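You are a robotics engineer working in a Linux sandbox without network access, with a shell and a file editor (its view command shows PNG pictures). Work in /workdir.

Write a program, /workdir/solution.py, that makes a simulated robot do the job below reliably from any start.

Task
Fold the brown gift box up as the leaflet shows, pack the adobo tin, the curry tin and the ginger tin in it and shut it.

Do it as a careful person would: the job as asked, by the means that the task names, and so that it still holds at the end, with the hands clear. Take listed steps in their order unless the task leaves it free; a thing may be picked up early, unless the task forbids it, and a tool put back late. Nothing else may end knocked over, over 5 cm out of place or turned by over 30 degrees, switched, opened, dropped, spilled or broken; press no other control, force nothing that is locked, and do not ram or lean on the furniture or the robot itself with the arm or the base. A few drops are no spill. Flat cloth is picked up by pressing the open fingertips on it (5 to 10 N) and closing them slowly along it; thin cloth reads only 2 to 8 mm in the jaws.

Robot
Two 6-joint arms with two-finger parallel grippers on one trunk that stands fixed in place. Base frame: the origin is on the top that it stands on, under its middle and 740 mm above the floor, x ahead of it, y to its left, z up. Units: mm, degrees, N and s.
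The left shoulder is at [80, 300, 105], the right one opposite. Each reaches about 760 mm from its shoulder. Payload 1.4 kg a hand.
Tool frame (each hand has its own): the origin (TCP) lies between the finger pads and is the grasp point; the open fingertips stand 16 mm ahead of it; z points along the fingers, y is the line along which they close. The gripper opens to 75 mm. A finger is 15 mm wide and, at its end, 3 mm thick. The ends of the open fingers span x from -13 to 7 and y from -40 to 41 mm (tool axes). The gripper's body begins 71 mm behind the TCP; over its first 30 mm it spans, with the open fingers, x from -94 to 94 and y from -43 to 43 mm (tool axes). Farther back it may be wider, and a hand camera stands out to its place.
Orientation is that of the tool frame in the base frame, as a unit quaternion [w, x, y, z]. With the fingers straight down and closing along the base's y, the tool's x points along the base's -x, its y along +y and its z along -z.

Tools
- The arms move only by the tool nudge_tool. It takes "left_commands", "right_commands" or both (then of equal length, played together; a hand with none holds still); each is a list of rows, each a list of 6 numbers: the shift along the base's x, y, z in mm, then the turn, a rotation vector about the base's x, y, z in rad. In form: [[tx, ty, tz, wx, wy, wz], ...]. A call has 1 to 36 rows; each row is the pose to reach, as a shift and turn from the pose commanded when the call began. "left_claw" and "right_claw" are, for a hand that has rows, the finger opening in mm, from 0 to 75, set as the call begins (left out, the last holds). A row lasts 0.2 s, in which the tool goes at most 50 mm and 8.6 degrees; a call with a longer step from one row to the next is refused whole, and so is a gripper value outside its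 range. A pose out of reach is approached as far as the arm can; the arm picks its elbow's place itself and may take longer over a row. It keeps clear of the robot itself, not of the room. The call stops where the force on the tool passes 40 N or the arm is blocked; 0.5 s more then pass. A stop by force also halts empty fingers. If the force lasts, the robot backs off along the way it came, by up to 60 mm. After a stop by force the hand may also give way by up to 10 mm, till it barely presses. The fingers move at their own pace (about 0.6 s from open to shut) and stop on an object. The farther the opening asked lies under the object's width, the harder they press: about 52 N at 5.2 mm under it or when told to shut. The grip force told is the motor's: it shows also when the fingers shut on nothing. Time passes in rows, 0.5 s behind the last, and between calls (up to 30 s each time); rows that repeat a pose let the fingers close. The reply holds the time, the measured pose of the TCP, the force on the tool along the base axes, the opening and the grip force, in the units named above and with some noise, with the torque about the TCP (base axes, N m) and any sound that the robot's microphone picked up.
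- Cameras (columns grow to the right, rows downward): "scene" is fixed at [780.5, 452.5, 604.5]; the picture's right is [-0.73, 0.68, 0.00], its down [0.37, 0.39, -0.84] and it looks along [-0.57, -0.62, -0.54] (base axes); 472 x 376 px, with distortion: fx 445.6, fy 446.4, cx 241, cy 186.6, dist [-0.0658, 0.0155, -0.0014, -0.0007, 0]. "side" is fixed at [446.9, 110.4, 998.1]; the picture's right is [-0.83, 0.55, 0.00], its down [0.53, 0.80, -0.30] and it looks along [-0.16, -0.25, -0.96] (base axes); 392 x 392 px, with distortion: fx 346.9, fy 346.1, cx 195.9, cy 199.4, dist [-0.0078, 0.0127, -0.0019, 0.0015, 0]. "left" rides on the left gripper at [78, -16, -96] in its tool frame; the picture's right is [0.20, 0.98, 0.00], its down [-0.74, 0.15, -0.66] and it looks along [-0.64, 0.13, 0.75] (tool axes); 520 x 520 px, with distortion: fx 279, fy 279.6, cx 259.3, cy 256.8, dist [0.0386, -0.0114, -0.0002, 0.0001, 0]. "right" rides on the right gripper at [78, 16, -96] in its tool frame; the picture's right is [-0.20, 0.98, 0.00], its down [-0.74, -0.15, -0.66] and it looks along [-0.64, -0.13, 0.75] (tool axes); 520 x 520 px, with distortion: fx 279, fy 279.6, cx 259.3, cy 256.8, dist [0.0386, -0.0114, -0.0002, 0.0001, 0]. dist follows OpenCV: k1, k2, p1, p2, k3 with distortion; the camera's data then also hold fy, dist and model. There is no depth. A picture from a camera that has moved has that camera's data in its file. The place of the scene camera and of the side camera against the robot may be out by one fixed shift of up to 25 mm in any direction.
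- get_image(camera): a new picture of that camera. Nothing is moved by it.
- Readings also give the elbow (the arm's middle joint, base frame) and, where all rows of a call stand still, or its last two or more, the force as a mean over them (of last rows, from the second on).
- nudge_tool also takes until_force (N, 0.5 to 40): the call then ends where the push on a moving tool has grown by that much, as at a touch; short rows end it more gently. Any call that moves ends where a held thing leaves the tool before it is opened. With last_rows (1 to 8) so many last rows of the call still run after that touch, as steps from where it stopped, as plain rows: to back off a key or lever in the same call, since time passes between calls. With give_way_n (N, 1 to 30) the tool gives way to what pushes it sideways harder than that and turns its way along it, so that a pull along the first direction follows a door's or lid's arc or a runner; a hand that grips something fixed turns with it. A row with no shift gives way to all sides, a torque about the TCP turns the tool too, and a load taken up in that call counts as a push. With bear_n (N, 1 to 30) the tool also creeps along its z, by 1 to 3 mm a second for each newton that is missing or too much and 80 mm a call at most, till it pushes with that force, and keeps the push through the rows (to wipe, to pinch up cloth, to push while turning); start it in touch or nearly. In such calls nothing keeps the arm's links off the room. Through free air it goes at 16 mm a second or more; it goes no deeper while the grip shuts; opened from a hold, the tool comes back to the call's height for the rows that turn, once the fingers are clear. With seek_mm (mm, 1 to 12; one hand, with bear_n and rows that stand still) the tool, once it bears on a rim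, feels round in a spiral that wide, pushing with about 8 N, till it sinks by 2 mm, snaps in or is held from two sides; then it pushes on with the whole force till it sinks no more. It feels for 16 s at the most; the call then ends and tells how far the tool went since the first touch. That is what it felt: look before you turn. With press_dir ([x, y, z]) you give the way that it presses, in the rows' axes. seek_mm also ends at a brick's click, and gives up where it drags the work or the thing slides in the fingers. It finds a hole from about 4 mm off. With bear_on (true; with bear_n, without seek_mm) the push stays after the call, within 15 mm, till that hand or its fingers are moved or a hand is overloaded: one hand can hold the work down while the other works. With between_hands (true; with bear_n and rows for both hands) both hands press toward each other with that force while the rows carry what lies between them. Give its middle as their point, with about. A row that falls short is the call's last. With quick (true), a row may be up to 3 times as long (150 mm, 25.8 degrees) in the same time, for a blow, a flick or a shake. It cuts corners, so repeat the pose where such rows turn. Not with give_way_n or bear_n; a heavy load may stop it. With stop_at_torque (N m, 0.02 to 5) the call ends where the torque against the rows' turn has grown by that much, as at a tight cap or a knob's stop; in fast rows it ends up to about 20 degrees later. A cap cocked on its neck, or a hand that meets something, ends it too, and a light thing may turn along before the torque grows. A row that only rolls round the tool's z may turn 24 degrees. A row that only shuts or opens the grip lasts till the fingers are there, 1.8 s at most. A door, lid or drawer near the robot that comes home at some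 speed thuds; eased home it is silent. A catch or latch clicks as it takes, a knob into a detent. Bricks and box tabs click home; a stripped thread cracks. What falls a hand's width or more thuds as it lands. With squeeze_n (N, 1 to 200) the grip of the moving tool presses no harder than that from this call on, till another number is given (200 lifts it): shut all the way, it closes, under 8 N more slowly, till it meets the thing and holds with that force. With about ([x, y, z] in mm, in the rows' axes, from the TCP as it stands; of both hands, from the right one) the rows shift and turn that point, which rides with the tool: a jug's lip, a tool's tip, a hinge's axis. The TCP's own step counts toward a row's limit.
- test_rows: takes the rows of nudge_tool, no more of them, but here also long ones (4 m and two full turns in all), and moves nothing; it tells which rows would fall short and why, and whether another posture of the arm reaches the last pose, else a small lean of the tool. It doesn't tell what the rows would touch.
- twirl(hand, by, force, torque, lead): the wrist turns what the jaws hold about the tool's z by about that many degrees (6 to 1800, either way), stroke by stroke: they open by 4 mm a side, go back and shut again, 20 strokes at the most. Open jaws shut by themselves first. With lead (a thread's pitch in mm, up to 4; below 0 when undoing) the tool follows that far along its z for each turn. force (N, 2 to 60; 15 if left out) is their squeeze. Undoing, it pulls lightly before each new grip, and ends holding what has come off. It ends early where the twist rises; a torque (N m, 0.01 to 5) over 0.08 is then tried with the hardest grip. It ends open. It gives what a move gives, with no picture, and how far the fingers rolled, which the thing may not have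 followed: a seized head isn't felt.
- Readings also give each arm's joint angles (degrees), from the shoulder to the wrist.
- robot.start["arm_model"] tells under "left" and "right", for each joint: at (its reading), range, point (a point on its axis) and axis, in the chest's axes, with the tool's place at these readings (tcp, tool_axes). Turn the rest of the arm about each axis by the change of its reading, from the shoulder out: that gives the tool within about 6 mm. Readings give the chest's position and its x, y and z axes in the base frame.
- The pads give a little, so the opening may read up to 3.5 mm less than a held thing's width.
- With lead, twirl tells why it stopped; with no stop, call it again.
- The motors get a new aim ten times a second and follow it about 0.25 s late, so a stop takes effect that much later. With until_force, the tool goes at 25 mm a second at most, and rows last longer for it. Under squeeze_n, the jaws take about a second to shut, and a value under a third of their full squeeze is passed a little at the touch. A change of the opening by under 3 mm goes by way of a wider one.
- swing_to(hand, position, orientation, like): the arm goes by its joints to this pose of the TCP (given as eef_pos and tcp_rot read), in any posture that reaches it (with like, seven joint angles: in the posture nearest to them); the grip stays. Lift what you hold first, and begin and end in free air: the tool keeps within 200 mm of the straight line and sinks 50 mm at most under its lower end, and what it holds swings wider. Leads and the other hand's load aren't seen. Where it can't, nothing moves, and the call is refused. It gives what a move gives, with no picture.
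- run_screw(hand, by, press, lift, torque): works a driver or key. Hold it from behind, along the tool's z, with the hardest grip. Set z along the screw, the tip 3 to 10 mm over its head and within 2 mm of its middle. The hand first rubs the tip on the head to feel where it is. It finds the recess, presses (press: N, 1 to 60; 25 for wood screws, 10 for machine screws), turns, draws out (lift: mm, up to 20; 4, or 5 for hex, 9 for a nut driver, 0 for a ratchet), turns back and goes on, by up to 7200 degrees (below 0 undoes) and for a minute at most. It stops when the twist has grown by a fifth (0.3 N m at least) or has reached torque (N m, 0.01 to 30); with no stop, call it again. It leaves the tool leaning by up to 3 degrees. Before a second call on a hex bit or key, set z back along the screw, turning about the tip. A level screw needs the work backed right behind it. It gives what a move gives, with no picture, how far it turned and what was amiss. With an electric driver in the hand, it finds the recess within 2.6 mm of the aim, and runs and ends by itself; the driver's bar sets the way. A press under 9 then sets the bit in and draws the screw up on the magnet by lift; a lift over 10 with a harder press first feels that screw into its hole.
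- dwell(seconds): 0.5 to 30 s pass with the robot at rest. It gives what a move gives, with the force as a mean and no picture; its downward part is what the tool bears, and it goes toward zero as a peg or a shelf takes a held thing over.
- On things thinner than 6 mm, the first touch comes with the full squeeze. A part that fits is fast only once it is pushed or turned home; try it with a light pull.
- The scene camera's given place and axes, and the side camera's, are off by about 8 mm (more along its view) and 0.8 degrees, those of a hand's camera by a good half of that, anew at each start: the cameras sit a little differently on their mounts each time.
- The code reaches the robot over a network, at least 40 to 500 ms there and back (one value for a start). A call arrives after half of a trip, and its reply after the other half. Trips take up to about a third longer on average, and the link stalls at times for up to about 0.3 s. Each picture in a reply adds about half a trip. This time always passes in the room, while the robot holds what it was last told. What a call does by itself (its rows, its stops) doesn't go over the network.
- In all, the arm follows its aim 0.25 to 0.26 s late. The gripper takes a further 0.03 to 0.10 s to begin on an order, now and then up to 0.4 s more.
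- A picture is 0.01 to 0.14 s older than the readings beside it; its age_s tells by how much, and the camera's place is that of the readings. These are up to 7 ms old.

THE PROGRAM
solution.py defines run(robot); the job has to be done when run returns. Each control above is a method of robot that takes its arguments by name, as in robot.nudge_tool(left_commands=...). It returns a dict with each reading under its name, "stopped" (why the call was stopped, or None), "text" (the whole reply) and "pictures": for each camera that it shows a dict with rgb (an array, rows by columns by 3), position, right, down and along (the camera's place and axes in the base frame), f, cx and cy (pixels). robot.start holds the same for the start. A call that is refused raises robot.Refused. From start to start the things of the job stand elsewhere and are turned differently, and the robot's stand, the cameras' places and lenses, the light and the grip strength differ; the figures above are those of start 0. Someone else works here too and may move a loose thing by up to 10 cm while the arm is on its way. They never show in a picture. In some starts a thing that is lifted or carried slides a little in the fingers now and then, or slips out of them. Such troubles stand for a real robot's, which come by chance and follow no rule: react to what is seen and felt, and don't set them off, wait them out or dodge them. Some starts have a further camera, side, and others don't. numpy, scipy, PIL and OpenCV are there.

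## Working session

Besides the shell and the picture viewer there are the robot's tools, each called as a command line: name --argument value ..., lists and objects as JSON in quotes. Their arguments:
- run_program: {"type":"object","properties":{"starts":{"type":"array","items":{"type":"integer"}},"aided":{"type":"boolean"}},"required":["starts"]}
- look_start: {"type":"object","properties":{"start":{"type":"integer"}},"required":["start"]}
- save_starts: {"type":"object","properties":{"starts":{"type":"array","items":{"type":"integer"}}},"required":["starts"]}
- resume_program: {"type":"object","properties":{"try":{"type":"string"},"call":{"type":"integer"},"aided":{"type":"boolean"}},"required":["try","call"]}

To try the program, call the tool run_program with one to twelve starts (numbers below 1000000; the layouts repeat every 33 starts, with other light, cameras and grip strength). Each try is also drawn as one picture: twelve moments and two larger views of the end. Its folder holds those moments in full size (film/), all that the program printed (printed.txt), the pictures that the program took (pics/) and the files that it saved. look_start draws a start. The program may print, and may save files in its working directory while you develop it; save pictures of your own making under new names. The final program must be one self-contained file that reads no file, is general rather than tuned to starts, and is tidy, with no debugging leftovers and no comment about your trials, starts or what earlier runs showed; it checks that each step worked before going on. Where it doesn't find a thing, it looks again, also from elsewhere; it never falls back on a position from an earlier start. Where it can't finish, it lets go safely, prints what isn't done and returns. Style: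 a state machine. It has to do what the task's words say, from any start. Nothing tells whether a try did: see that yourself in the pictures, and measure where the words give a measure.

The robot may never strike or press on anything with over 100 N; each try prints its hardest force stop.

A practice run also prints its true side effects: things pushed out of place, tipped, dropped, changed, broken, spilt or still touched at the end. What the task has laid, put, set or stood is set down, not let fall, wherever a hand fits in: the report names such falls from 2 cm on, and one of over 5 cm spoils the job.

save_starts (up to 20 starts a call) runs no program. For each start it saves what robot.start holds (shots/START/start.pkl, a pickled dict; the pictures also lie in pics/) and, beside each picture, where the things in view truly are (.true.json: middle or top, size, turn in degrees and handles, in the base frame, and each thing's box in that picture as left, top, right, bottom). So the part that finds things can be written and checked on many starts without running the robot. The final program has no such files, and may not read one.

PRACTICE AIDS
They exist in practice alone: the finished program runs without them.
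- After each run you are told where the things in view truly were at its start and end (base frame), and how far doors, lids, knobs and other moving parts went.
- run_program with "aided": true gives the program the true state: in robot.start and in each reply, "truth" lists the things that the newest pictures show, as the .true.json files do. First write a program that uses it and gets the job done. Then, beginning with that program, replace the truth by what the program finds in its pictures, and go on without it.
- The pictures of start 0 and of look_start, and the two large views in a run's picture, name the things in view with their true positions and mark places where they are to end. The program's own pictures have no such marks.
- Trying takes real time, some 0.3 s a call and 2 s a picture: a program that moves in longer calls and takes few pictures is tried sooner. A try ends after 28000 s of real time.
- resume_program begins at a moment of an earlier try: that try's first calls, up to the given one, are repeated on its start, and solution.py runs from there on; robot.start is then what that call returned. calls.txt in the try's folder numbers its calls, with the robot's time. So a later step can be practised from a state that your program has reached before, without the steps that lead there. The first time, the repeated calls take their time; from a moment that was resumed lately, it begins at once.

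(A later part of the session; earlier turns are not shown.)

```bash
cd /workdir; cat src/g_worker.py; cat dev/debug.py
```

```text
# ------------------------------------------------------------------------------------------------------------ working

class Need(NamedTuple):
    """Aims that a hand has to reach from one side of the box."""
    hand: str
    aims: list
    side: int = 0


class Worker:
    """Looks at the table, gets the hands about on it and moves the box to where they can work on it.

    The near arm is the one on whose side the box is worked on, and the far arm is the other.
    """
    BASE_CORNERS = np.array([(f, u, 0) for f in (-64, 64) for u in (-103, 103)], float)

    def __init__(self, robot):
        self.body = Body(robot)
        self.world = World(self.body.arms)
        self.random = np.random.default_rng(1)
        self.views = {camera: View(camera, picture, self.body.joints(camera) if camera in HANDS else None, self.body.shape(camera))
                      for camera, picture in robot.start["pictures"].items()}
        self.fixed = [camera for camera in ("side", "scene") if camera in self.views]
        self.tins, self.board, self.edge = {}, np.zeros((0, 3)), None
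        self.near, self.far = "right", "left"

    def look(self, *cameras):
        """Takes pictures and corrects the estimate with them; gives how well the best one fits."""
        for camera in cameras:
            self.views[camera] = self.body.picture(camera)
        return max(self.world.correct(self.views[camera]) or 0 for camera in cameras)

    def things(self):
        centres = np.vstack([*self.tins.values(), self.board, (0, 0, 0)])
        return Balls(centres, np.full(len(centres), 28.0))

    def planner(self, hand, gap=None, load=None):
        across = np.r_[self.things().centres[:, 1], -SIDE[self.near] * 490, -SIDE[self.far] * 320]
        bounds = np.array([(-110, across.min() - 130), (900, across.max() + 130)])
        return Planner(self.body, hand, self.world.box(), self.things(), bounds, max(self.body.gap(hand), gap or 0), load)

    def travel(self, hand, aim, claw=None, margin=25, load=None):
        joints, room = self.body.arms[hand].solve(aim)
        if room < 1.5:
            raise Trouble(f"the {hand} arm can't reach {aim.place.round()}")
        self.body.follow(hand, self.planner(hand, claw, load).way(joints, margin, self.random), claw)

    def park(self, hand):
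        """Takes a hand to its own side, out of the other's way."""
        spots = [(x, y, z) for z in (130, 170) for y in ((470, 400, 330) if hand == self.near else (330, 300)) for x in (290, 240)]
        for x, y, z in spots:
            place = np.array([x, -SIDE[hand] * y, z], float)
            aim = Aim.of(place, -UP, self.body.arms[hand].foot - place)
            if self.planner(hand).clearance(self.body.arms[hand].solve(aim)[0]) > 25:
                break
        if norm(self.body.aim(hand).place - aim.place) > 20:
            self.travel(hand, aim)

    def viewpoints(self, hand, targets, distances, margin):
        """Free and reachable joint readings at which a hand's camera faces one of these points."""
        count = 1500
        tilt, heading, roll = self.random.uniform([0, 0, 0], [65, 360, 360], (count, 3)).T
        axes = turn_about(2, heading) @ turn_about(1, 180 - tilt) @ turn_about(2, roll)
        distance = self.random.uniform(*distances, count)
        seen = np.c_[78 - 0.26 * distance, np.zeros(count), 0.97 * distance - 96]
        places = targets[self.random.integers(len(targets), size=count)] - np.einsum("nij,nj->ni", axes, seen)
        joints, room = self.body.arms[hand].solve(Aim(places, axes))
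        joints = joints[room > 8]
        return joints[self.planner(hand, 75).clearance(joints) > margin] if len(joints) else joints

    def visit(self, hand, choices, worth, margin):
        """Goes to the best of these viewpoints to which there is a way; gives whether there was one."""
        for best in np.argsort(worth)[::-1][:4]:
            try:
                corners = self.planner(hand, 75).way(choices[best], margin, self.random)
            except Trouble:
                continue
            self.body.follow(hand, corners, 75)
            return True
        return False

    def effort(self, hand, joints):
        return norm((joints - self.body.joints(hand)) * Planner.LEVERS)

    def inspect(self, hand, parts, margin=35):
        """Takes a picture from the viewpoint that tells most about these values; gives how well it fits."""
        choices = self.viewpoints(hand, self.world.box().rim(), (190, 340), margin)[:45]
        worth = [self.world.gain(self.views[hand].imagined(self.body.arms[hand], joints, self.body.shape(hand, joints)), parts)
                 - 0.002 * self.effort(hand, joints) for joints in choices]
        return self.look(hand) if self.visit(hand, choices, worth, margin) else 0

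    def view_of(self, hand, target, margin=45):
        """A picture of a spot on the table, taken by a hand from a viewpoint near by."""
        choices = self.viewpoints(hand, np.array([target]), (220, 360), margin)
        steepness = -self.body.arms[hand].true(choices).axes[:, 2] @ [-0.64, 0, 0.75]
        self.visit(hand, choices, steepness - 0.0005 * self.effort(hand, choices), margin)
        return self.world.orient(self.body.picture(hand))

    def frame(self, hand, side=0):
        return Frame(self.world.pose, side or SIDE[hand])

    def perform(self, hand, gesture, side=0):
        frame = self.frame(hand, side)
        for stroke in gesture:
            self.body.move(hand, *map(frame.place, stroke.aims), mm=stroke.mm, claw=stroke.claw, hold=stroke.hold)
            self.body.wait(stroke.wait)

    def approach(self, hand, gesture, side=0):
        """Goes through free air to where a gesture begins, and looks from there."""
        self.travel(hand, self.frame(hand, side).place(gesture[0].aims[0]), gesture[0].claw)
        self.look(hand)

    def do(self, hand, gesture, side=0):
        self.approach(hand, gesture, side)
        self.perform(hand, gesture, side)

    def check_grip(self, hand, what, least=0.8, most=5.0):
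        if not least < self.body.gap(hand) < most:
            raise Trouble(f"the {hand} hand has not got {what}")

    def carry(self, hand, *stations, moment=0):
        """Slides the box through these poses by the grip that a hand has on it."""
        held = Frame(self.world.pose).local(self.body.aim(hand)).shifted(2 * UP).pushing(-1.5 * UP, moment * UP)
        self.body.move(hand, *(Frame(station).place(held) for station in stations), mm=15, degrees=6)
        self.world.expect_pose(stations[-1], 10, 1.5)

    def seat(self, hand, push):
        """Presses the box down on the table by the grip that a hand has on it, and keeps up this push."""
        aim = self.body.aim(hand)
        self.body.move(hand, aim.shifted(-8 * UP).pushing(-16 * UP))
        self.body.move(hand, aim.shifted((self.body.pose(hand).place[2] + 2 - aim.place[2]) * UP).pushing(-push * UP), hold=1)

    def release(self, hand, claw=40, back=70, aside=(0, 0, 0)):
        self.body.relax(hand)
        self.body.grip(hand, claw, hold=0)
        clear = self.body.aim(hand).backed(back)
        self.body.move(hand, clear, clear.shifted(aside), hold=1)

    def mirrored(self, pose):
        """A pose that is given for work on the robot's right, taken to the side where the work is."""
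        x, y, yaw = pose
        return np.array([x, y, yaw] if self.near == "right" else [x, -y, 180 - yaw], float)

    def rooms(self, poses, needs):
        """For each pose of the box, the room that is left to the arms' limits and to the things around."""
        rooms = []
        for hand, aims, side in needs:
            frames, planner = Frame(poses, side or SIDE[hand]), self.planner(hand)
            for aim in map(frames.place, aims):
                joints, room = self.body.arms[hand].solve(aim)
                rooms += [2.5 * room, planner.fixed_clearance(self.body.balls(hand, joints, 40)) + 8]
        return rooms

    def floor_room(self, poses):
        """For each pose of the box, its distance from the board and the tins."""
        rim, frames = self.frame("right").inside(self.world.box().rim()[::6]), Frame(poses)
        things = self.things().part(slice(0, -1))
        return Balls(frames.points(rim), np.zeros(len(rim))).gap_to(things) if len(things.radii) else np.full(len(poses), 99.0)

    def station(self, wish, needs, freedom=(90, 160, 22), overhang=None, sweep=(0,), jut=-8):
        """The pose near a wished one that suits these needs best, and the room that it leaves.

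        An overhang (point, least, most) keeps a point of the box so far beyond the table's edge.  With a sweep, the box is
        to be turned by each of those angles as well.  The base's corners may jut out over the edge by so much.
        """
        now = self.world.pose
        best = wish = np.array([wish[0], wish[1], now[2] + wrapped(wish[2] - now[2])])
        for count, share in ((160, 1), (70, 0.4), (50, 0.15)):
            poses = best + self.random.uniform(-1, 1, (count, 3)) * freedom * share * (np.arange(count)[:, None] > 0)
            if overhang:
                beyond = self.edge.overhang(Frame(poses).point(overhang[0]))
                poses[:, :2] -= np.outer(beyond - np.clip(beyond, *overhang[1:]), self.edge.outward[:2])
            rooms = [self.floor_room(now + (poses - now) * part) + 30 * (1 - part) for part in (0.35, 0.7)]
            for turned in (poses + [0, 0, angle] for angle in sweep):
                support = jut - self.edge.overhang(Frame(turned).points(self.BASE_CORNERS)).max(-1)
                rooms += [self.floor_room(turned), support + 25, *self.rooms(turned, needs)]
            rooms = np.minimum(rooms, 25)
            scores = rooms.min(0) + rooms.mean(0) - norm((poses - wish) * [1, 1, 3]) / 25
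            best = poses[scores.argmax()]
        return best, rooms.min(0)[scores.argmax()]


# ---- development layer (never part of the final program)
import base64, io, pickle, time, zlib, traceback
np.set_printoptions(suppress=True, precision=1, linewidth=200)


class Recorder:
    Refused = Exception

    def __init__(self, robot):
        self._robot, self.start, self.log, self.n, self.truth, self.job = robot, robot.start, [], 0, {}, None
        self.Refused = robot.Refused
        self.take(robot.start)

    def take(self, reply):
        for t in reply.get("truth") or []:
            self.truth[t["name"].replace("brown gift box ", "")] = dict(t, n=self.n)

    def __getattr__(self, name):
        def call(**args):
            reply = getattr(self._robot, name)(**args)
            self.n += 1
            self.take(reply)
            body = self.job.body if self.job else None
            self.log.append({"n": self.n, "kind": name, "args": args, "reply": {k: v for k, v in reply.items() if k != "pictures"},
                             "sent": body and copy.deepcopy((body.sent, body.goal, body.lead)), "mean": body and self.job.world.mean.copy(),
                             "cov": name == "get_image" and body and self.job.world.covariance.astype(np.float32)})
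            for line in reply["text"].split("\n"):
                if any(w in line for w in ("short by", "heard")) and name != "test_rows": note(f"   !! {self.n} {line[-70:]}")
            if reply["stopped"]: note(f"   STOP {self.n} {reply['stopped'][:130]}")
            return reply
        return call


class Loader(pickle.Unpickler):
    def find_class(self, module, name):
        return globals()[name] if name in OWN else super().find_class(module, name)


OWN = [k for k, v in list(globals().items()) if isinstance(v, type) and v.__module__ == Trouble.__module__]


class Dumper(pickle.Pickler):
    def persistent_id(self, obj):
        if isinstance(obj, type) and obj.__name__ in OWN: return "c" + obj.__name__
        if isinstance(obj, Recorder): return "robot"
        if isinstance(obj, np.ndarray) and obj.ndim == 3 and obj.size > 300000: return ("image", obj.shape)
        if isinstance(obj, dict) and "pictures" in obj: return ("reply", {k: v for k, v in obj.items() if k not in ("pictures", "truth")})


def dumped(job):
    out = io.BytesIO(); Dumper(out).dump(job); return zlib.compress(out.getvalue())


def loaded(data, robot):
    class L(pickle.Unpickler):
        def persistent_load(self, key):
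            if key == "robot": return robot
            if isinstance(key, str): return globals()[key[1:]]
            return np.zeros(key[1], np.float32) if key[0] == "image" else key[1]
    return L(io.BytesIO(zlib.decompress(data))).load()


def short(name): return "".join(w[0] for w in name.split())


TRUE_NAMES = {"front": "front wall", "back": "back wall", "lid": "lid", "flap": "tuck flap"}
for _s in HANDS: TRUE_NAMES.update({f"{_s} {a}": f"{_s} {b}" for a, b in (("front ear", "front ear"), ("back ear", "back ear"), ("outer", "outer wall"), ("top", "wall top"), ("inner", "inner wall"), ("wing", "lid wing"))})


def report(job, tag=""):
    rec, w = job.body.robot, job.world
    b = rec.truth.get("brown gift box"); p = w.mean[w.at["pose"]]
    text = f"{rec.n} {tag} {p[0]:.0f},{p[1]:.0f},{p[2] % 360:.0f}"
    if b: text += f" e{p[0] - b['centre'][0]:.0f},{p[1] - b['centre'][1]:.0f},{wrapped(p[2] - b['yaw']):.0f}" + (f" t{b['tilt']}" if b['tilt'] else "")
    for name, true in TRUE_NAMES.items():
        t = rec.truth.get(true, {}); t = t.get("now") if t.get("n", 0) > rec.n - 6 else None
        if abs(w.angle(name)) > 3 or abs(t or 0) > 3:
            last = SHOWN.get(name, (0, 0))
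            if abs(w.angle(name) - last[0]) > 5 or (t is not None and abs(t - last[1]) > 5):
                text += f" {short(name) if ' ' in name else name[:2]}={w.angle(name):.0f}" + ("" if t is None else f"/{t:.0f}"); SHOWN[name] = (w.angle(name), last[1] if t is None else t)
    note(text)


SHOWN, NOTES, SNAP, STOP_AT = {}, [], None, None


def note(text): NOTES.append(text)


def traced(cls, name, after):
    plain = getattr(cls, name)
    def wrapper(self, *a, **k):
        out = plain(self, *a, **k); after(self, out, *a, **k); return out
    setattr(cls, name, wrapper)


traced(Job, "locate", lambda job, out, *a, **k: report(job, "L"))
traced(Worker, "station", lambda job, out, *a, **k: "sweep" in k or note(f"   station {out[0].round()} room {out[1]:.0f}"))
traced(World, "correct", lambda w, out, view, *a, **k: FITS.append((view.camera, out)))
FITS = []


def run(robot):
    rec = Recorder(robot)
    if SNAP:
        job = loaded(base64.b85decode(SNAP), rec); job.body.reply = robot.start; rec.n = job.calls
    else: job = Job(rec)
    rec.job, line = job, []
    try:
        while job.state and job.state != STOP_AT:
            job.calls = rec.n; open(f"snap_{rec.n}_{job.state}.pkl", "wb").write(dumped(job))
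            note(f"== {rec.n} {job.state}"); line.append(f"{rec.n}:{job.state}"); job.step()
        job.calls = rec.n; open(f"snap_{rec.n}_{job.state}.pkl", "wb").write(dumped(job))
    except Trouble as e:
        note(f"TROUBLE {rec.n} {e} " + " ".join(f.name + ":" + str(f.lineno) for f in traceback.extract_tb(e.__traceback__)[2:6]))
        for c in job.fixed: rec.get_image(camera=c)
        report(job, "end")
    except Exception:
        note(traceback.format_exc()[-900:])
    finally:
        open("notes.txt", "w").write("\n".join(NOTES) + "\n"); print(line[-1:], "clicks", job.body.clicks)
        pickle.dump({"log": rec.log, "fits": FITS, "start": {k: v for k, v in robot.start.items() if k != "pictures"}}, open("log.pkl", "wb"))
```

```bash
cd /workdir; cat src/h_job.py; cat dev/b.sh dev/rs.sh dev/load.py tmp/tr.py
```

```text
# ------------------------------------------------------------------------------------------------------------ the job

class Job(Worker):
    """The state machine.  Each state is a method that does one step, checks it and names the next state."""

    def __init__(self, robot):
        super().__init__(robot)
        self.state, self.holder, self.camera_side, self.packed = "survey", None, 1, {}

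    # ---- stations

    def ear_hand(self):
        """The hand and the side of the front ear that is nearest to the table's edge."""
        lead = self.frame("right").axes[:, 1] @ self.edge.outward
        return ("right", -1) if lead < 0.17 else ("left", 1)

    def ear_station(self):
        hand, side = self.ear_hand()
        needs = [Need(hand, aims_of(TAKE_EAR, LIFT_EAR), side)]
        return self.station(self.world.pose, needs, (0, 220, 0), (EAR_SPOT * [1, side, 1], 0, 0), jut=40)

    def bend_station(self, hand, side):
        needs = [Need(hand, aims_of(LIFT_EAR, RETAKE_EAR, BEND_FRONT), side), Need(self.near, aims_of(take_wall(30, 0, 0, self.camera_side)))]
        return self.station((*self.world.pose[:2], 92 + self.edge.heading), needs, (170, 200, 20))

    def turn_plan(self):
        """The camera's side, the place for turning the blank end for end and the angle to turn it by."""
        plans = []
        yaw = self.world.pose[2]
        ahead = (self.mirrored((0, 0, 288))[2] + self.edge.heading - yaw) % 360
        for camera in (1, -1):
            for angle in (ahead, ahead - 360):
                place, room = self.station((*self.mirrored((310, -170, 0))[:2], yaw), [Need(self.near, [wall_aim(0, 0, camera)])],
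                                           (90, 220, 0), sweep=np.linspace(0, angle, 7))
                plans.append((room, camera, place, angle))
        return max(plans, key=lambda plan: plan[0])

    def lid_station(self):
        needs = [Need(self.near, [wall_aim(0, 0, self.camera_side)]), Need(self.far, aims_of(TAKE_FLAT_LID, raise_lid(0), CREASE_BACK))]
        wish = self.mirrored((355, -205, 288)) + [0, 0, self.edge.heading]
        return self.station(wish, needs, (60, 200, 20), (WING_SPOT * [1, SIDE[self.far], 1], 28, 70), jut=15)

    def side_gestures(self, hand):
        inward, backward, lean = (38, 0, 15) if hand == self.far else (20, 12, 25)
        return sweep_ears(inward, backward), lift_side(lean)

    def side_station(self, hand):
        hold, wish = (HOLD_FRONT, (305, -255, 268)) if hand == self.far else (SIDE_GRIP, (375, -165, 245))
        work = aims_of(*self.side_gestures(hand), CREASE_EARS, ROLL_SIDE, CLICK_SIDE, NUDGE_BACK if hand == self.far else [])
        return self.station(self.mirrored(wish), [Need(OTHER[hand], [hold]), Need(hand, work[::2])], jut=5)

    def packer(self):
        return "left" if np.mean([place[1] for place in self.tins.values()]) > 0 else "right"

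    def packing_station(self):
        needs = [Need(self.far, [SIDE_GRIP]), Need(self.packer(), [aim for spot in TIN_SPOTS for aim in put_tin(*spot)[::2]])]
        return self.station(self.mirrored((310, -150, 268)), needs)

    def slant(self, hand):
        return 45 if hand == self.far else 60

    def wing_station(self):
        needs = [Need(hand, [*aims_of(take_wing(-5, self.slant(hand))), wing_aim(70, -5, self.slant(hand)), wing_aim(98, -5, self.slant(hand))])
                 for hand in HANDS]
        return self.station(self.mirrored((360, -150, 252)), [*needs, Need(self.far, [SIDE_GRIP])])

    def tuck_station(self):
        needs = [*(Need(hand, [wing_aim(98, 45, self.slant(hand))]) for hand in HANDS),
                 Need(self.near, aims_of(CATCH_LID, PRESS_LID[:1], STEADY[1:])), Need(self.far, aims_of(take_flap(70), TUCK_FLAP)[::2])]
        return self.station(self.mirrored((365, -150, 266)), needs, jut=0)

    # ---- looking

    def locate(self, *hands, spread=6, rocking=0.3):
        """Finds the box again after it may have moved; these hands, which are free, take a close look."""
        expected = self.world.pose
        self.world.expect_pose(expected, spread, rocking)
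        if self.look(*self.fixed) < 0.5:
            self.world.expect_pose(self.world.search([self.views[camera] for camera in self.fixed], expected, (130, 130, 35)), 15, rocking)
            for camera in self.fixed:
                self.world.correct(self.views[camera])
        for hand in hands:
            self.inspect(hand, np.r_[self.world.at["pose"], self.world.at["creases"]])

    def find_blank(self):
        self.world.expect_pose((280, 0, 90), 20, 0.02)
        self.world.expect_pose(self.world.search(list(self.views.values()), np.array([290, 0, 180]), (170, 450, 180)), 25, 0.02)
        return max(self.world.correct(self.views[camera]) or 0 for camera in (*self.fixed, *HANDS)) > 0.55

    def find_tins(self, views):
        for name in TINS:
            place = find_tin([self.world.orient(view) for view in views], name, np.array([200, 150, 0]), 620, 4, edge=self.edge)
            if place is not None:
                self.tins[name] = place
        if len(self.tins) == len(TINS):
            places = np.array(list(self.tins.values())) * [1, 1, 0]
            along = np.linalg.svd(places - places.mean(0))[2][0]
            self.board = np.array([places.mean(0) + along * i + np.cross(UP, along) * j - 18 * UP
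                                   for i in np.linspace(-115, 115, 8) for j in (-25, 25)])

    def calibrate(self, hand):
        """Measures an arm's true geometry from pictures of the flat blank; gives these pictures."""
        album = [self.views[hand]]
        for _ in range(7):
            self.inspect(hand, np.r_[self.world.at[hand + " arm"], self.world.at[hand]], 50)
            album.append(self.views[hand])
        self.world.sight_fingertips(album)
        self.park(hand)
        return album

    # ---- states

    def survey(self):
        if not self.find_blank():
            raise Trouble("the blank is not in sight")
        views = list(self.views.values())
        self.edge = TableEdge.find([self.world.orient(view) for view in views], self.world.box())
        self.find_tins([self.views[camera] for camera in self.fixed])
        if (self.world.pose[1] + np.mean([place[1] for place in self.tins.values()])) / 2 > 270:
            self.near, self.far = self.far, self.near
        self.camera_side = SIDE[self.near]
        for hand in (self.near, self.far):
            views += self.calibrate(hand)
        self.look(*self.fixed)
        self.edge = TableEdge.find([self.world.orient(view) for view in views], self.world.box())
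        self.find_tins([self.views[camera] for camera in self.fixed])
        return "drag_to_edge"

    def drag_to_edge(self):
        """Slides the blank until a front ear hangs over the table's edge, where a finger fits under it."""
        for _ in range(7):
            station, _ = self.ear_station()
            way = (station - self.world.pose) * [1, 1, 0]
            if abs(way @ self.edge.outward) < 9 and norm(way) < 35:
                return "raise_front"
            self.drag(way)
        raise Trouble("the blank does not slide to the table's edge")

    def drag_plan(self, way):
        """The hand and the spot on the base for dragging the blank, and as much of the way as that hand can go."""
        plans = []
        for hand in HANDS:
            for spot in DRAG_SPOTS:
                shares = np.array([0, 0.35, 0.7, 1])
                rooms = np.min(self.rooms(self.world.pose + np.outer(shares, way), [Need(hand, [spot, spot.shifted(45 * UP)], 1)]), axis=0)
                plans += [(min(*rooms[:i + 1], 20) + 15 * shares[i] - norm(spot.tip) / 30, hand, spot, shares[i]) for i in (1, 2, 3)]
        _, hand, spot, share = max(plans, key=lambda plan: plan[0])
        return hand, Frame(self.world.pose).place(spot), way * share

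    def drag(self, way):
        before, (hand, spot, way) = self.world.pose, self.drag_plan(way)
        self.park(OTHER[hand])
        self.travel(hand, spot.shifted(45 * UP), 75)
        self.locate(spread=3, rocking=0.02)
        if norm(self.world.pose - before) > 15:
            return
        pull = spot.pushing(14 * (0.7 * unit(way) - UP))
        self.body.move(hand, spot.shifted(8 * UP), hold=0)
        self.body.move(hand, spot.pushing(-14 * UP), mm=6)
        self.body.move(hand, pull, pull.shifted(way), mm=15)
        self.body.relax(hand)
        self.body.move(hand, self.body.aim(hand).shifted(60 * UP))
        self.world.expect_pose(before + 0.8 * way, 20)
        self.locate(hand, spread=6 + 0.15 * norm(way), rocking=0.02)

    def raise_front(self):
        """Takes the overhanging ear, and folds the front wall up by it."""
        hand, side = self.ear_hand()
        ear = ("right" if side > 0 else "left") + " front ear"
        self.park(OTHER[hand])
        self.do(hand, TAKE_EAR, side)
        self.check_grip(hand, "the ear")
        self.perform(hand, LIFT_EAR, side)
        self.world.expect_angles({ear: 88}, 5)
        self.carry(hand, self.bend_station(hand, side)[0])
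        self.body.relax(hand)
        self.body.grip(hand, 20)
        self.world.expect_angles({ear: 75}, 10)
        self.locate(spread=12)
        self.perform(hand, RETAKE_EAR, side)
        self.check_grip(hand, "the ear")
        self.perform(hand, BEND_FRONT, side)
        self.release(hand, 30, 45, 30 * UP)
        self.world.expect_angles({"front": 31, ear: 49}, 9)
        self.locate(hand, spread=12)
        if hand != self.near:
            self.park(hand)
        return "turn_round"

    def hold_front(self, u, skew, camera):
        self.do(self.near, take_wall(self.world.angle("front"), u, skew, camera))
        self.check_grip(self.near, "the front wall")
        self.world.expect_angles({"front": 88}, 3)

    def turn_round(self):
        """Turns the blank by its front wall, so that the lid lies away from the robot with a wing over the table's edge."""
        _, self.camera_side, place, angle = self.turn_plan()
        self.hold_front(0, 0, self.camera_side)
        self.carry(self.near, place)
        self.carry(self.near, *(place + [0, 0, part] for part in np.linspace(0, angle, 11)[1:]), moment=0.1 * np.sign(angle))
        station, _ = self.lid_station()
        self.carry(self.near, station)
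        self.seat(self.near, 8)
        self.locate(self.far, spread=12, rocking=1)
        return "raise_back"

    def raise_back(self):
        """Folds the back wall up by the lid, and far over, so that it stays upright."""
        self.do(self.far, TAKE_FLAT_LID)
        self.check_grip(self.far, "the lid")
        self.perform(self.far, raise_lid(25))
        self.world.expect_angles({"back": 95}, 3)
        self.release(self.near, 60, 85)
        self.park(self.near)
        self.perform(self.far, CREASE_BACK)
        self.release(self.far, 60, 100)
        self.world.expect_angles({"back": 84, "front": 52, "left back ear": -10, "right back ear": -10}, 7)
        self.world.expect_angles({"lid": 0, "left wing": 0, "right wing": 0}, 3)
        self.locate(self.far, spread=12)
        self.park(self.far)
        return "far_side"

    def build_side(self, hand):
        """Folds the ears in, raises the outer wall, rolls the inner wall over them and presses its tabs home."""
        holder, (sweep, lift) = OTHER[hand], self.side_gestures(hand)
        self.carry(holder, self.side_station(hand)[0])
        self.seat(holder, 12)
        self.locate(hand, spread=10, rocking=0.6)
        self.do(hand, sweep)
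        self.perform(hand, CREASE_EARS)
        self.world.expect_angles({hand + " front ear": 95, hand + " back ear": 95}, 8)
        self.locate(hand, spread=4)
        if hand == self.far:
            self.do(hand, NUDGE_BACK)
        self.approach(hand, lift)
        frame, held = self.frame(hand), self.body.aim(holder)
        self.body.move(holder, held.turned(turn(9 * SIDE[hand] * frame.axes[:, 0]), frame.point((0, -103, 0))).pushing())
        self.perform(hand, lift[1:2])
        self.body.play({hand: self.body.line(hand, [frame.place(lift[2].aims[0])], 10), holder: self.body.line(holder, [held.pushing(), held], 10)})
        self.perform(hand, lift[3:] + ROLL_SIDE)
        self.check_grip(hand, "the doubled side wall", 5, 14)
        self.body.relax(hand)
        self.body.grip(hand, 30)
        self.perform(hand, CLICK_SIDE)
        self.world.expect_angles({f"{hand} {panel}": 90 for panel in ("front ear", "back ear", "outer", "top", "inner")}, 1.5)
        self.release(holder)
        self.world.expect_angles({"front": 85, "back": 85}, 3)
        self.park(holder)
        self.locate(hand)

    def far_side(self):
        self.locate(self.near, spread=2)
        self.hold_front(60, -28, -1)
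        self.build_side(self.far)
        return "near_side"

    def hold_side(self):
        self.do(self.far, TAKE_SIDE)
        self.check_grip(self.far, "the side wall", 5, 14)

    def near_side(self):
        self.hold_side()
        self.build_side(self.near)
        self.park(self.near)
        return "pack"

    def shift_box(self, station):
        if norm((station - self.world.pose) * [1, 1, 3]) > 25:
            self.hold_side()
            self.carry(self.far, station)
            self.seat(self.far, 3)
            self.release(self.far, 35)
            self.locate(self.far, spread=10)

    def pack(self):
        hand = self.packer()
        self.shift_box(self.packing_station()[0])
        self.park(OTHER[hand])
        for name, spot in zip(list(self.tins), TIN_SPOTS):
            way = put_tin(*spot)
            self.take_tin(hand, name, self.frame(hand).place(way[-1]).axes)
            self.travel(hand, self.frame(hand).place(way[0]), load=28)
            self.perform(hand, [Stroke(way[1:], mm=12)])
            self.body.relax(hand)
            self.body.grip(hand, 60, squeeze_n=200)
            self.perform(hand, [Stroke(way[2::-1])])
            self.packed[name] = spot
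            self.locate(hand, spread=3)
        return "fold_wings"

    def tin_grip(self, hand, place, axes):
        """A grip on a tin with the lean of these axes, from the direction that leaves most room."""
        turned = turn_about(2, np.arange(0, 360, 10.0)) @ axes
        grips = Aim(place + 2 * UP - turned @ TIN_GRIP, turned)
        planner, rooms = self.planner(hand), []
        for lift in (0, 70):
            joints, room = self.body.arms[hand].solve(grips.shifted(lift * UP))
            shape = self.body.balls(hand, joints, 75)
            rooms += [room, 2 * planner.fixed_clearance(shape) + 25]
        best = (np.minimum(rooms, 40).min(0) + 0.1 * np.minimum(rooms, 60).mean(0)).argmax()
        return Aim(grips.place[best], turned[best])

    def take_tin(self, hand, name, axes):
        place = self.tins.pop(name)
        self.travel(hand, self.tin_grip(hand, place, axes).shifted(70 * UP), 75)
        seen = find_tin([self.world.orient(self.body.picture(hand))], name, place, 60, 1.5)
        if seen is None:
            raise Trouble(f"the {name} is not in sight")
        grip = self.tin_grip(hand, seen, axes)
        self.travel(hand, grip.shifted(40 * UP), margin=10)
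        self.body.move(hand, grip, mm=12)
        self.body.grip(hand, 0, squeeze_n=30, hold=4)
        self.check_grip(hand, "the " + name, 44, 56)
        self.body.move(hand, grip.shifted(45 * UP), mm=15)

    def both(self, aims, poses, claw=None, hold=2):
        """Takes each hand through its aims, in step, while the box goes through these poses."""
        paths = {hand: self.body.line(hand, [Frame(pose, SIDE[hand]).place(aim) for aim, pose in zip(aims(hand), poses)], 40, 8) for hand in HANDS}
        self.body.play(paths, dict.fromkeys(HANDS, claw), hold)

    def leave_wing(self, hand):
        self.release(hand, 16, 35, self.frame(hand).axes @ (0, 45, 10))

    def fold_wings(self):
        """Folds both wings at once, and lowers the lid by them until the side walls keep them in."""
        self.shift_box(self.wing_station()[0])
        lean = self.world.angle("back") + self.world.angle("lid") - 90
        for hand in HANDS:
            self.approach(hand, take_wing(lean, self.slant(hand)))
        start, end = self.world.pose, self.tuck_station()[0]
        for hand in HANDS:
            self.perform(hand, take_wing(lean, self.slant(hand))[1:2])
        self.both(lambda hand: [wing_aim(22, lean, self.slant(hand))] * 4, [start] * 4, 0)
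        for hand in HANDS:
            self.check_grip(hand, "a wing")
        self.both(lambda hand: [wing_aim(wing, lean, self.slant(hand)) for wing in np.linspace(27, 98, 15)], [start] * 15)
        lids = np.linspace(lean, 45, 17)[1:]
        self.both(lambda hand: [wing_aim(98, lid, self.slant(hand), push=1.5) for lid in lids], start + np.outer(ramp(lids, 10, 45), end - start))
        self.body.move(self.far, self.body.aim(self.far).pushing(-5 * UP))
        self.world.expect_angles({"left wing": 95, "right wing": 95, "lid": 45}, 5)
        self.world.expect_angles({"back": 88}, 2)
        self.leave_wing(self.near)
        self.world.expect_pose(end, 8)
        self.locate(spread=8)
        self.perform(self.near, CATCH_LID)
        self.leave_wing(self.far)
        self.locate(spread=4)
        self.perform(self.near, LOWER_LID + PRESS_LID)
        self.world.expect_angles({"left wing": 88, "right wing": 88, "lid": 70}, 5)
        self.locate(self.near, self.far, spread=12)
        return "tuck_flap"

    def lid_lean(self):
        return self.world.angle("back") + self.world.angle("lid") - 90

    def tuck_flap(self):
        """One hand steadies the box while the other bends the flap and lowers it in behind the front wall."""
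        self.do(self.near, STEADY)
        self.do(self.far, take_flap(self.lid_lean()))
        self.check_grip(self.far, "the flap")
        self.perform(self.far, TUCK_FLAP)
        self.body.relax(self.near)
        self.body.move(self.near, self.body.aim(self.near).shifted(self.frame(self.near).axes @ (0, 15, 70)))
        self.world.expect_angles({"flap": 95, "lid": 70}, 7)
        self.locate(spread=5)
        self.do(self.near, REACH_LID + PRESS_LID)
        self.world.expect_angles({"flap": 87, "lid": 90}, 5)
        for hand in HANDS:
            self.park(hand)
        self.locate(spread=10)
        return None

    def step(self):
        self.state = getattr(self, self.state)()
#!/bin/bash
# b.sh [extra files]: development build
cd /workdir; cat src/*.py dev/debug.py "$@" > solution.py; python3 -c "exec(open('solution.py').read())"
#!/bin/bash
# rs.sh RUN START STATE [stop_state] : build that resumes from a snapshot; prints the try and the call to give
cd /workdir; d=$(ls -d runs/$(printf %03d $1)_start$2); f=$(ls $d/snap_*_$3.pkl | sort -t_ -k3 -n | head -${N:-1} | tail -1)
python3 -c "
import base64;print('SNAP =',repr(base64.b85encode(open('$f','rb').read()).decode()));print('STOP_AT =',repr('$4' or None))" > tmp/snap.py
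dev/b.sh tmp/snap.py $EXTRA; echo $f
import sys,os,pickle,json,glob,time
for _f in sorted(glob.glob('/workdir/src/*.py')): exec(compile(open(_f).read(),_f,'exec'))
np.set_printoptions(suppress=True,precision=1,linewidth=180)
from PIL import Image
def shot(s): return pickle.load(open(f'/workdir/shots/{s}/start.pkl','rb'))
def truth(s):
    th={}
    for f in glob.glob(f'/workdir/shots/{s}/pics/*.true.json'):
        for t in json.load(open(f))['things']: th[t['name']]=t
    return th
def rundir(run): return sorted(glob.glob('/workdir/runs/*'))[run] if run<0 else glob.glob(f'/workdir/runs/{run:03d}_*')[0]
def runpic(run,name):
    d=rundir(run); p=json.load(open(f'{d}/pics/{name}.json')); p['rgb']=np.array(Image.open(f'{d}/pics/{name}.png').convert('RGB')); return p
def runlog(run): return pickle.load(open(rundir(run)+'/log.pkl','rb'))
def drawn(world,view,scale=1,box=None):
    im=cv2.resize(np.clip(view.image,0,255).astype(np.uint8)[...,::-1],None,fx=scale,fy=scale,interpolation=cv2.INTER_CUBIC).copy()
    o=Outline(world.orient(view),box or world.box())
    if len(o.points):
        for p,l,f in zip(o.pixels,o.likelihoods(view),o.free):
            cv2.circle(im,tuple(((p+.5)*scale*4-2).round().astype(int)),5,((0,200,0) if f else (255,160,0)) if l>.4 else (0,0,255),-1,cv2.LINE_AA,2)
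    return im
def sheet(ims,cols,w=400,labels=None,name='a'):
    ims=[cv2.resize(i,(w,int(w*i.shape[0]/i.shape[1])),interpolation=cv2.INTER_AREA) for i in ims]; h=max(i.shape[0] for i in ims)
    for i,l in zip(ims,labels or []): cv2.putText(i,str(l),(4,16),0,.55,(0,0,255),2)
    ims=[np.pad(i,((0,h-i.shape[0]),(0,0),(0,0))) for i in ims]
    while len(ims)%cols: ims.append(ims[0]*0)
    cv2.imwrite(f'/workdir/tmp/{name}.png',np.vstack([np.hstack(ims[i:i+cols]) for i in range(0,len(ims),cols)]))
def startviews(S):
    arms={h:Arm(S['arm_model'][h],np.array(S['chest position'])) for h in HANDS}; w=World(arms)
    q={h:np.array(S[h+'_joint angles'])[Arm.JOINTS] for h in HANDS}; views={}
    for c,p in S['pictures'].items():
        balls=TRUNK.joined(*[arm_balls(arms[h],h,q[h],75).part(GRIPPER if h==c else slice(None)) for h in HANDS])
        views[c]=View(c,p,q.get(c),balls)
    return w,views
def rdir(run,start=None): return sorted(glob.glob(f'/workdir/runs/{run:03d}_start{"*" if start is None else start}'))[0]
def rlog(d):
    L=pickle.load(open(d+'/log.pkl','rb')); nums=sorted(int(os.path.basename(f).split('_')[0]) for f in glob.glob(d+'/pics/*.png')); ims=[e for e in L['log'] if e['kind']=='get_image']
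    for e,n in zip(ims[::-1],nums[::-1]): e['pic']=n
    return L
def rpic(d,n,cam):
    p=json.load(open(f'{d}/pics/{n:03d}_{cam}.json')); p['rgb']=np.array(Image.open(f'{d}/pics/{n:03d}_{cam}.png').convert('RGB')); return p
def rq(reply,h): return np.array(reply[h+'_joint angles'])[Arm.JOINTS]
"""tr.py run start from to : per call, actual tip vs aim in the box frame"""
exec(open('dev/load.py').read())
run,s,a,b=map(int,sys.argv[1:5]); d=rdir(run,s); L=rlog(d); S=L['start']
arms={h:Arm(S['arm_model'][h],np.array(S['chest position'])) for h in HANDS}; w=World(arms)
for e in L['log']:
    if not a<=e['n']<=b: continue
    w.set_mean(e['mean']); r=e['reply']
    if e['kind']=='get_image': print(e['n'],'pic',e['pic'],e['args']['camera']); continue
    t=f"{e['n']}"+(' dwell' if e['kind']=='dwell' else '')
    for h in HANDS:
        if h+'_commands' in e['args']:
            F=Frame(w.pose,SIDE[h]); p=F.local(arms[h].true(rq(r,h))); g=F.local(arms[h].true(e['sent'][1][h][:6]))
            t+=f" {h[0]} tip{p.tip.round().astype(int)} off{(p.tip-g.tip).round().astype(int)} rot{turn_between(g.axes,p.axes).round().astype(int)} gap{r[h+'_finger_gap']:.0f}"
    print(t,r['stopped'] or '','CLICK'*('click' in r['text']))
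```

```bash
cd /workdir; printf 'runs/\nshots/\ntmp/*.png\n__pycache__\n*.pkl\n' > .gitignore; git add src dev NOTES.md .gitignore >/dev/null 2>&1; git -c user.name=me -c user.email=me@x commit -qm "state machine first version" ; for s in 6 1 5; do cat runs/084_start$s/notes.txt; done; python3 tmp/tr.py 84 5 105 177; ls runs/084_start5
```

```text
== 0 survey
== 32 drag_to_edge
   station [ 427. -232.   83.] room 21
35 L 286,-232,83 e-6,-0,-0
44 L 428,-224,84 e-6,-0,-0
   station [ 425. -224.   84.] room 25
== 44 raise_front
   station [ 370. -238.   82.] room 25
55 L 381,-221,86 e-6,-2,-0 lfe=74/61
65 L 377,-204,85 e-7,-2,0 fr=28/30 lfe=48/48
== 65 turn_round
   station [ 355. -205.  288.] room 25
80 L 352,-204,289 e-6,-2,0 fr=89/91
== 80 raise_back
103 L 360,-228,297 e-8,-1,0 fr=41 ba=85/87 li=7/5 lfe=47/38 lbe=-1/-40 lo=-0/15 lw=-9/-9 rbe=-8
== 104 far_side
108 L 360,-228,297 e-8,-1,0 fr=42/43 rbe=-7/-40
TROUBLE 108 the right arm can't reach [ 326. -352.  103.] far_side:1687 hold_front:1625 do:1366 approach:1362
110 end 360,-228,297 e-8,-1,0
== 0 survey
== 32 drag_to_edge
   station [ 323. -248.  110.] room 25
35 L 244,-263,110 e-2,1,-0
44 L 346,-248,110 e-3,0,0
   station [ 323. -247.  110.] room 25
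47 L 346,-248,110 e-3,0,0
56 L 316,-244,110 e-2,0,0
   station [ 322. -244.  110.] room 25
== 56 raise_front
   station [ 316. -244.   92.] room 25
67 L 311,-230,96 e-2,0,0 lfe=75/63
77 L 305,-219,95 e-2,0,-1 fr=31/31 lfe=47/48
== 77 turn_round
   station [ 337. -208.  286.] room 24
92 L 334,-207,287 e-2,-0,-0 fr=89/90
== 92 raise_back
115 L 346,-230,294 e-1,1,-0 fr=40 ba=93/90 lfe=47/35 lbe=5/-42 lo=-0/11 lw=-9/-8 rbe=-14
== 116 far_side
120 L 346,-230,294 e-1,1,-0 fr=40/43 rbe=-14/-42
   station [ 305. -255.  268.] room 25
132 L 304,-259,269 e-2,1,0 fr=88/89 lo=0/4
149 L 307,-260,269 e-1,-0,1 ba=92/85 lfe=94/92 lbe=114/-42
TROUBLE 165 the left hand has not got the doubled side wall far_side:1688 build_side:1675 check_grip:1371
167 end 307,-260,268 e-9,7,4 li=-0/6 lbe=114/-66 lo=0/77 lt=-0/18 li=-0/10 lw=-10/-83
== 0 survey
== 32 drag_to_edge
   station [354. 150.  65.] room 25
35 L 255,148,65 e-9,2,1
44 L 346,144,67 e-9,3,1
   station [358. 144.  67.] room 25
47 L 346,144,67 e-9,3,1
56 L 373,140,67 e-11,4,0
   station [359. 139.  67.] room 25
59 L 374,140,67 e-10,4,0
68 L 355,140,67 e-9,4,1
   station [357. 140.  67.] room 25
== 68 raise_front
   station [337. 137.  90.] room 25
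79 L 341,117,85 e-9,4,0 rfe=62/61
89 L 340,102,87 e-10,4,1 fr=30/31 rfe=48/48
== 89 turn_round
   station [ 355.  205. -107.] room 25
104 L 356,205,252 e-11,3,1 fr=89/91
== 104 raise_back
127 L 360,226,247 e-12,2,0 fr=47 ba=86/86 lbe=-17 rfe=47/38 rbe=-20/-17 ro=-0/10 rw=0/-5
== 128 far_side
132 L 360,227,247 e-12,3,0 fr=47/49 lbe=-17/-17 lw=7/1
   station [305. 255. -88.] room 25
144 L 306,255,271 e-13,1,0 fr=88/89 ro=0/4
161 L 308,259,272 e-13,4,0 ba=86/77 rfe=95/94 rbe=95/92
TROUBLE 177 the right hand has not got the doubled side wall far_side:1688 build_side:1675 check_grip:1371
179 end 308,259,272 e-12,9,0 ba=86/88 ro=0/90 rt=-0/86 ri=-0/78
105 r tip[-208  166   82] off[-1  2 -1] rot[0 0 0] gap75  
106 pic 125 right
107 r tip[-207  165   82] off[0 1 0] rot[0 0 0] gap75  
108 r tip[-206  101   16] off[ 1  0 -1] rot[0 0 0] gap75  
109 r tip[-174   84   88] off[ -5   4 -11] rot[ 2 -2 -2] gap75  
110 r tip[-193   82   63] off[-3  2 -5] rot[ 1 -1 -1] gap2  
111 r tip[-63  88 132] off[-12   8 -12] rot[ 2  0 -2] gap2  
112 l tip[63 -1 17] off[-1  1  1] rot[0 0 0] gap2  
113 l tip[65 -1 17] off[1 1 1] rot[0 0 0] gap60  
114 l tip[64 -1 99] off[ 0  1 -2] rot[0 0 0] gap60  
115 l tip[143 233 129] off[-1  2 -1] rot[1 0 0] gap60  
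116 r tip[75 83 66] off[ 3  3 22] rot[-3  3  0] gap2  
117 dwell  
118 dwell  
119 dwell  
120 r tip[-53  82 139] off[-2  2 -5] rot[1 0 0] gap2  
121 r tip[-53  82 139] off[0 0 0] rot[0 0 0] gap2  
122 r tip[-53  82 139] off[0 0 0] rot[0 0 0] gap60  
123 r tip[-51 172 176] off[-1 -3  2] rot[0 0 0] gap60  
124 pic 149 side
125 pic 150 scene
126 r tip[-21 230 104] off[0 0 1] rot[0 0 0] gap75  
127 pic 152 right
128 r tip[-150  540  130] off[2 1 0] rot[ 0 -1  0] gap75  
129 pic 154 side
130 pic 155 scene
131 l tip[   9 -191  161] off[-1 -2 -1] rot[0 0 0] gap75  
132 pic 157 left
133 l tip[84 89 86] off[ 1  1 -3] rot[0 0 0] gap75  
134 pic 159 left
135 l tip[84 88 87] off[ 2 -1 -2] rot[-1  0  0] gap75  
136 l tip[81 60 18] off[-1  0 -1] rot[0 0 0] gap75  
137 l tip[65 60 33] off[ 1  0 -3] rot[0 0 1] gap2  
138 l tip[144  33  36] off[-2  0 -2] rot[0 1 0] gap2  
139 l tip[61 66 20] off[ -3   6 -10] rot[2 1 1] gap2  
140 l tip[61 66 20] off[-3  6 -2] rot[2 1 0] gap2  
141 pic 167 side
142 pic 168 scene
143 r tip[-64 297 170] off[-2 -2  1] rot[0 0 0] gap75  
144 pic 170 right
145 r tip[-110  196   70] off[0 1 0] rot[0 0 0] gap0  
146 pic 172 right
147 r tip[-109  196   69] off[ 1  1 -1] rot[ 0 -1  0] gap0  
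148 r tip[-102  138   35] off[3 0 0] rot[0 0 0] gap0  
149 r tip[-28  84  36] off[ 2 -2  2] rot[0 0 0] gap0  
150 r tip[ 96 142  87] off[ 1  0 -3] rot[0 0 0] gap0  
151 r tip[26 94 30] off[ 4 -3  2] rot[-1  0  1] gap0  
152 r tip[ 10 157  25] off[ 0  2 -3] rot[0 0 0] gap0  
153 r tip[ -4 157  25] off[0 2 0] rot[0 0 0] gap66  
154 r tip[-2 65 31] off[  1 -10   6] rot[-2  1  1] gap65  
155 r tip[-7 46 31] off[-1 -9  6] rot[-2  1  0] gap74  
156 dwell  
157 r tip[ -1 160  33] off[-1  0 -2] rot[0 0 0] gap30  
158 pic 186 side
159 pic 187 scene
160 r tip[ 84 169 197] off[-1  0  2] rot[0 0 0] gap75  
161 pic 189 right
162 r tip[-110  170   45] off[ 0  0 -5] rot[0 0 0] gap0  
163 pic 191 right
164 r tip[-110  170   45] off[ 0  0 -5] rot[0 0 0] gap0  
165 r tip[-66  96  39] off[ 2  6 -9] rot[ 1 -2  0] gap0  
166 r tip[-101  171   45] off[-1  1 -5] rot[0 0 0] gap0  
167 r tip[  3 266  49] off[ 3  1 -1] rot[ 0 -1  0] gap0  
168 pic 196 right
169 l tip[65 63 32] off[-2  3  2] rot[1 1 0] gap2  
170 r tip[  0 215  12] off[0 0 0] rot[0 0 0] gap0  
171 l tip[64 56 21] off[-3 -1 -2] rot[-1  1  0] gap2 r tip[  0 208  39] off[ 0  3 -6] rot[ 1 -1  0] gap0  
172 r tip[ -1 109 100] off[-1 -6  5] rot[-1  1  0] gap0  
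173 r tip[ -8 128  99] off[ 0 -3  2] rot[-1  0  0] gap60  
174 r tip[-3 86 56] off[-1  1 -6] rot[0 0 0] gap60  
175 r tip[-2 91 44] off[-1  5  2] rot[1 0 0] gap50  
176 r tip[-1 94 34] off[-1  4  4] rot[ 0  0 -1] gap32  
177 r tip[ -3 100  34] off[-3  1  8] rot[-1  0  0] gap18  
calls.txt
film
film.png
log.pkl
notes.txt
pics
printed.txt
snap_0_survey.pkl
snap_104_raise_back.pkl
snap_128_far_side.pkl
snap_32_drag_to_edge.pkl
snap_68_raise_front.pkl
snap_89_turn_round.pkl
solution.pybash: git: command not found
```

```bash
cd /workdir; grep -n "def " dev/p3.py | head -60; sed -n '/^def roll/,/^def [a-z]*(/p' dev/p3.py | head -60
```

```text
7:def at(p, R, F=(0, 0, 0), tip=TIP, M=(0, 0, 0)):
12:def S(x, tag, h, cams=("side",)): x.pic(*cams); x.show(tag, h)
15:def drag(x, h, loc, to, yaw, N=5, mu=0.7):
24:def span(x, h, U, t0, t1, a=6, sq=8, N=12, side=-1, pics=(), gap=66, release=True):
26:    def T(t, z, n, gap=75):
40:def frame(cx, cy, yaw):
44:def wallpose(c, B, U, sk, side, th=0, w=90, lift=0, F=(0, 0, 0), where=None, r=34):
52:def regrip(x, h, U, sk, side, r=34, fly=False):
61:def stand(x, h, c, B, U, sk, side, wait=30):
62:    def T(th, w, Mf, back=False):
75:def earpose(c, B, sg, e, sk, w=0, r=38, a=30, lift=0, F=(0, 0, 0), M=(0, 0, 0), shift=0):
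83:def lean_pose(p, direction, degrees, xdir): 
87:def lidpose(c, B, sg, phi, lam=0, U=85, d=62, dip=0, sk=0, F=(0, 0, 0), M=(0, 0, 0), dn=0, tip=TIP):
95:def seat(x, h, down=8):
100:def poke(c, B, sg, fu, z, a, b=0, chi=90, F=(0, 0, 0), tip=TIP):
106:def earpt(end, e, r=42, off=6):
110:def ears(x, h, sg, gap=66, a=38, bb=0):
124:def holdwall(x, g, U, sk, side, to, down=12):
131:def tilted(c, B, sg, pose, deg):
136:def chain_in(x, h, g, sg, down=12, b=15):
145:def roll(x, h, sg, f0=0, b=28, r=45, a0=6):
148:    def A(psi, a, g, F=2.5, r=r): return K((f0, 100 - r * sind(psi)), 67 + r * cosd(psi), a, b, F=(0, -F * cosd(psi), -F * sind(psi)), tip=(0, s * g / 2, 16))
159:def tap(x, h, sg):
166:def sidegrip(c, B, sg, f=17, b=25, z=25, F=(0, 0, 0)): return poke(c, B, sg, (f, 100), z, 0, b, 0, F=F)
169:def click(x, h, sg, b=20):
176:def lidgrip(x, g, sg, sk=20, d=70):
181:def flap(x, h, sg, a=35, b=60, u=30):
183:    def K(phi, r, F, tip=TIP):
195:def tin(x, h, name, fu, sg, t):
209:def sidehold(x, g, sg, to=None, down=12, f=38, b=42, z=42):
216:def leave(x, g, d=70):
220:def park(x, h): x.fly(h, (np.array([300, 450 if h == "left" else -450, 130]), tool_axes(-UP, [-.8, -.5 if h == "left" else .5, 0])))
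223:def flappose(c, B, sg, phi, flip, sk=0, lean=-5, r=40, U=70, F=(0, 0, 0), M=(0, 0, 0), roll=0):
230:def gflap(x, h, sg, p1=108, back=58, sk=8):
232:    def T(phi, M): return P(phi, lean=-4, F=(-M / 150, 0, -M / 35), M=(0, M / 1000, 0))
238:def lidway(B, a): return B[:, 0] * sind(a) + UP * cosd(a)
241:def wingpose(c, B, sg, e, lam, el, flip=1, s=80, d=30, back=0, F=(0, 0, 0), M=(0, 0, 0), hinge=-69.):
247:def tuckpose(c, B, sg, phi, lam, flip, sk=25, r=28, U=62, back=0, F=(0, 0, 0), M=(0, 0, 0), hinge=-66.):
252:def wings(x, elL=42, elR=52, lam=40, to=None, e1=98):
255:    def W(h, e, l, t=0, **k): return wingpose(*st(t), SG[h], e, l, EL[h], **{"d": 39, "s": 68, **k})
256:    def two(f, ts, **k): return x.both([f("left", t) for t in ts], [f("right", t) for t in ts], mm=40, deg=8, **k)
257:    def pre(h, d, s, off):
266:def lidangle(x): return x.truth["lid"]["now"] + x.truth["back wall"]["now"] - 90
269:def press(x, h, sg):
275:def lidtip(c, B, sg, lam, a=40, b=10, chi=90, s=90, U=45, off=0, F=0):
280:def unwing(x, h, sg, out=45):
285:def presslid(x, g, sg, wait=0):
292:def roofpose(c, B, lam, phi, r=38, t=None, U=0, a=0, flip=1, lift=0, F=(0, 0, 0), gap=None):
299:def roof(x, h, g, U=20, a=22):
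313:def wingcrease(x, el=26, e1=86, back=52, to=None):
316:    def W(h, e, t=0, **k): return wingpose(*st(t), SG[h], e, -5, el, **{"d": 37, "s": 82, **k})
317:    def two(f, ts, **k): return x.both([f("left", t) for t in ts], [f("right", t) for t in ts], mm=40, deg=8, **k)
318:    def pre(h, d, off):
329:def wingtip(c, B, sg, e, lam, s=86, d=40, off=0, Fn=0, down=0, a=44, b=15):
335:def squeeze(x, e1=108, lam=60):
337:    def two(f, ts, **k): return x.both([wingtip(c, B, -1, **f(t)) for t in ts], [wingtip(c, B, 1, **f(t)) for t in ts], mm=12, deg=8, **k)
347:def wingcrease(x, el=24, e1=110, back=60, to=None):
349:    def W(h, k, **kw): return wingpose(*frame(*k[2:]), SG[h], k[int(h == "right")], -5, np.interp(k[int(h == "right")], [25, 80], [38, el]), **{"d": 37, "s": 84, **kw})
350:    def two(f, ts, **k): return x.both([f("left", t) for t in ts], [f("right", t) for t in ts], mm=40, deg=8, **k)
352:    def pre(h, d, off):
def roll(x, h, sg, f0=0, b=28, r=45, a0=6):
    c, B = x.box(); K = lambda *a, **k: poke(c, B, sg, *a, chi=0, **k)
    s = -np.sign(K((0, 0), 0, 0)[1][:, 1] @ B[:, 1]) * sg
    def A(psi, a, g, F=2.5, r=r): return K((f0, 100 - r * sind(psi)), 67 + r * cosd(psi), a, b, F=(0, -F * cosd(psi), -F * sind(psi)), tip=(0, s * g / 2, 16))
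    x.go(h, A(-8, 35, 60, 1.5), claw=60, mm=10)
    x.go(h, A(30, 28, 60), A(60, 18, 60), A(90, a0 + 4, 60, 2.5), mm=10); S(x, "90", h, ("side", h))
    x.go(h, A(120, a0, 50, 2.5), mm=10, claw=50, hold=0)
    x.go(h, K((f0, 90), 30, a0, b, F=(0, 0, -1)), mm=10, claw=34); S(x, "145", h, ("side", h))
    x.go(h, K((f0, 99), 26, 0, b), mm=10, claw=0, squeeze_n=200, hold=6); S(x, "shut", h, ("side", h))
    x.go(h, K((f0, 100), 34, 0, b), claw=20); x.go(h, K((f0, 100), 34, 0, b), claw=0, squeeze_n=6, hold=8)
    x.go(h, K((f0, 100), 26, 0, b, F=(0, 0, -13)), mm=4, hold=3); S(x, "drag", h)
    x.relax(h); x.claw(h, 30, squeeze_n=200)


def tap(x, h, sg):
```

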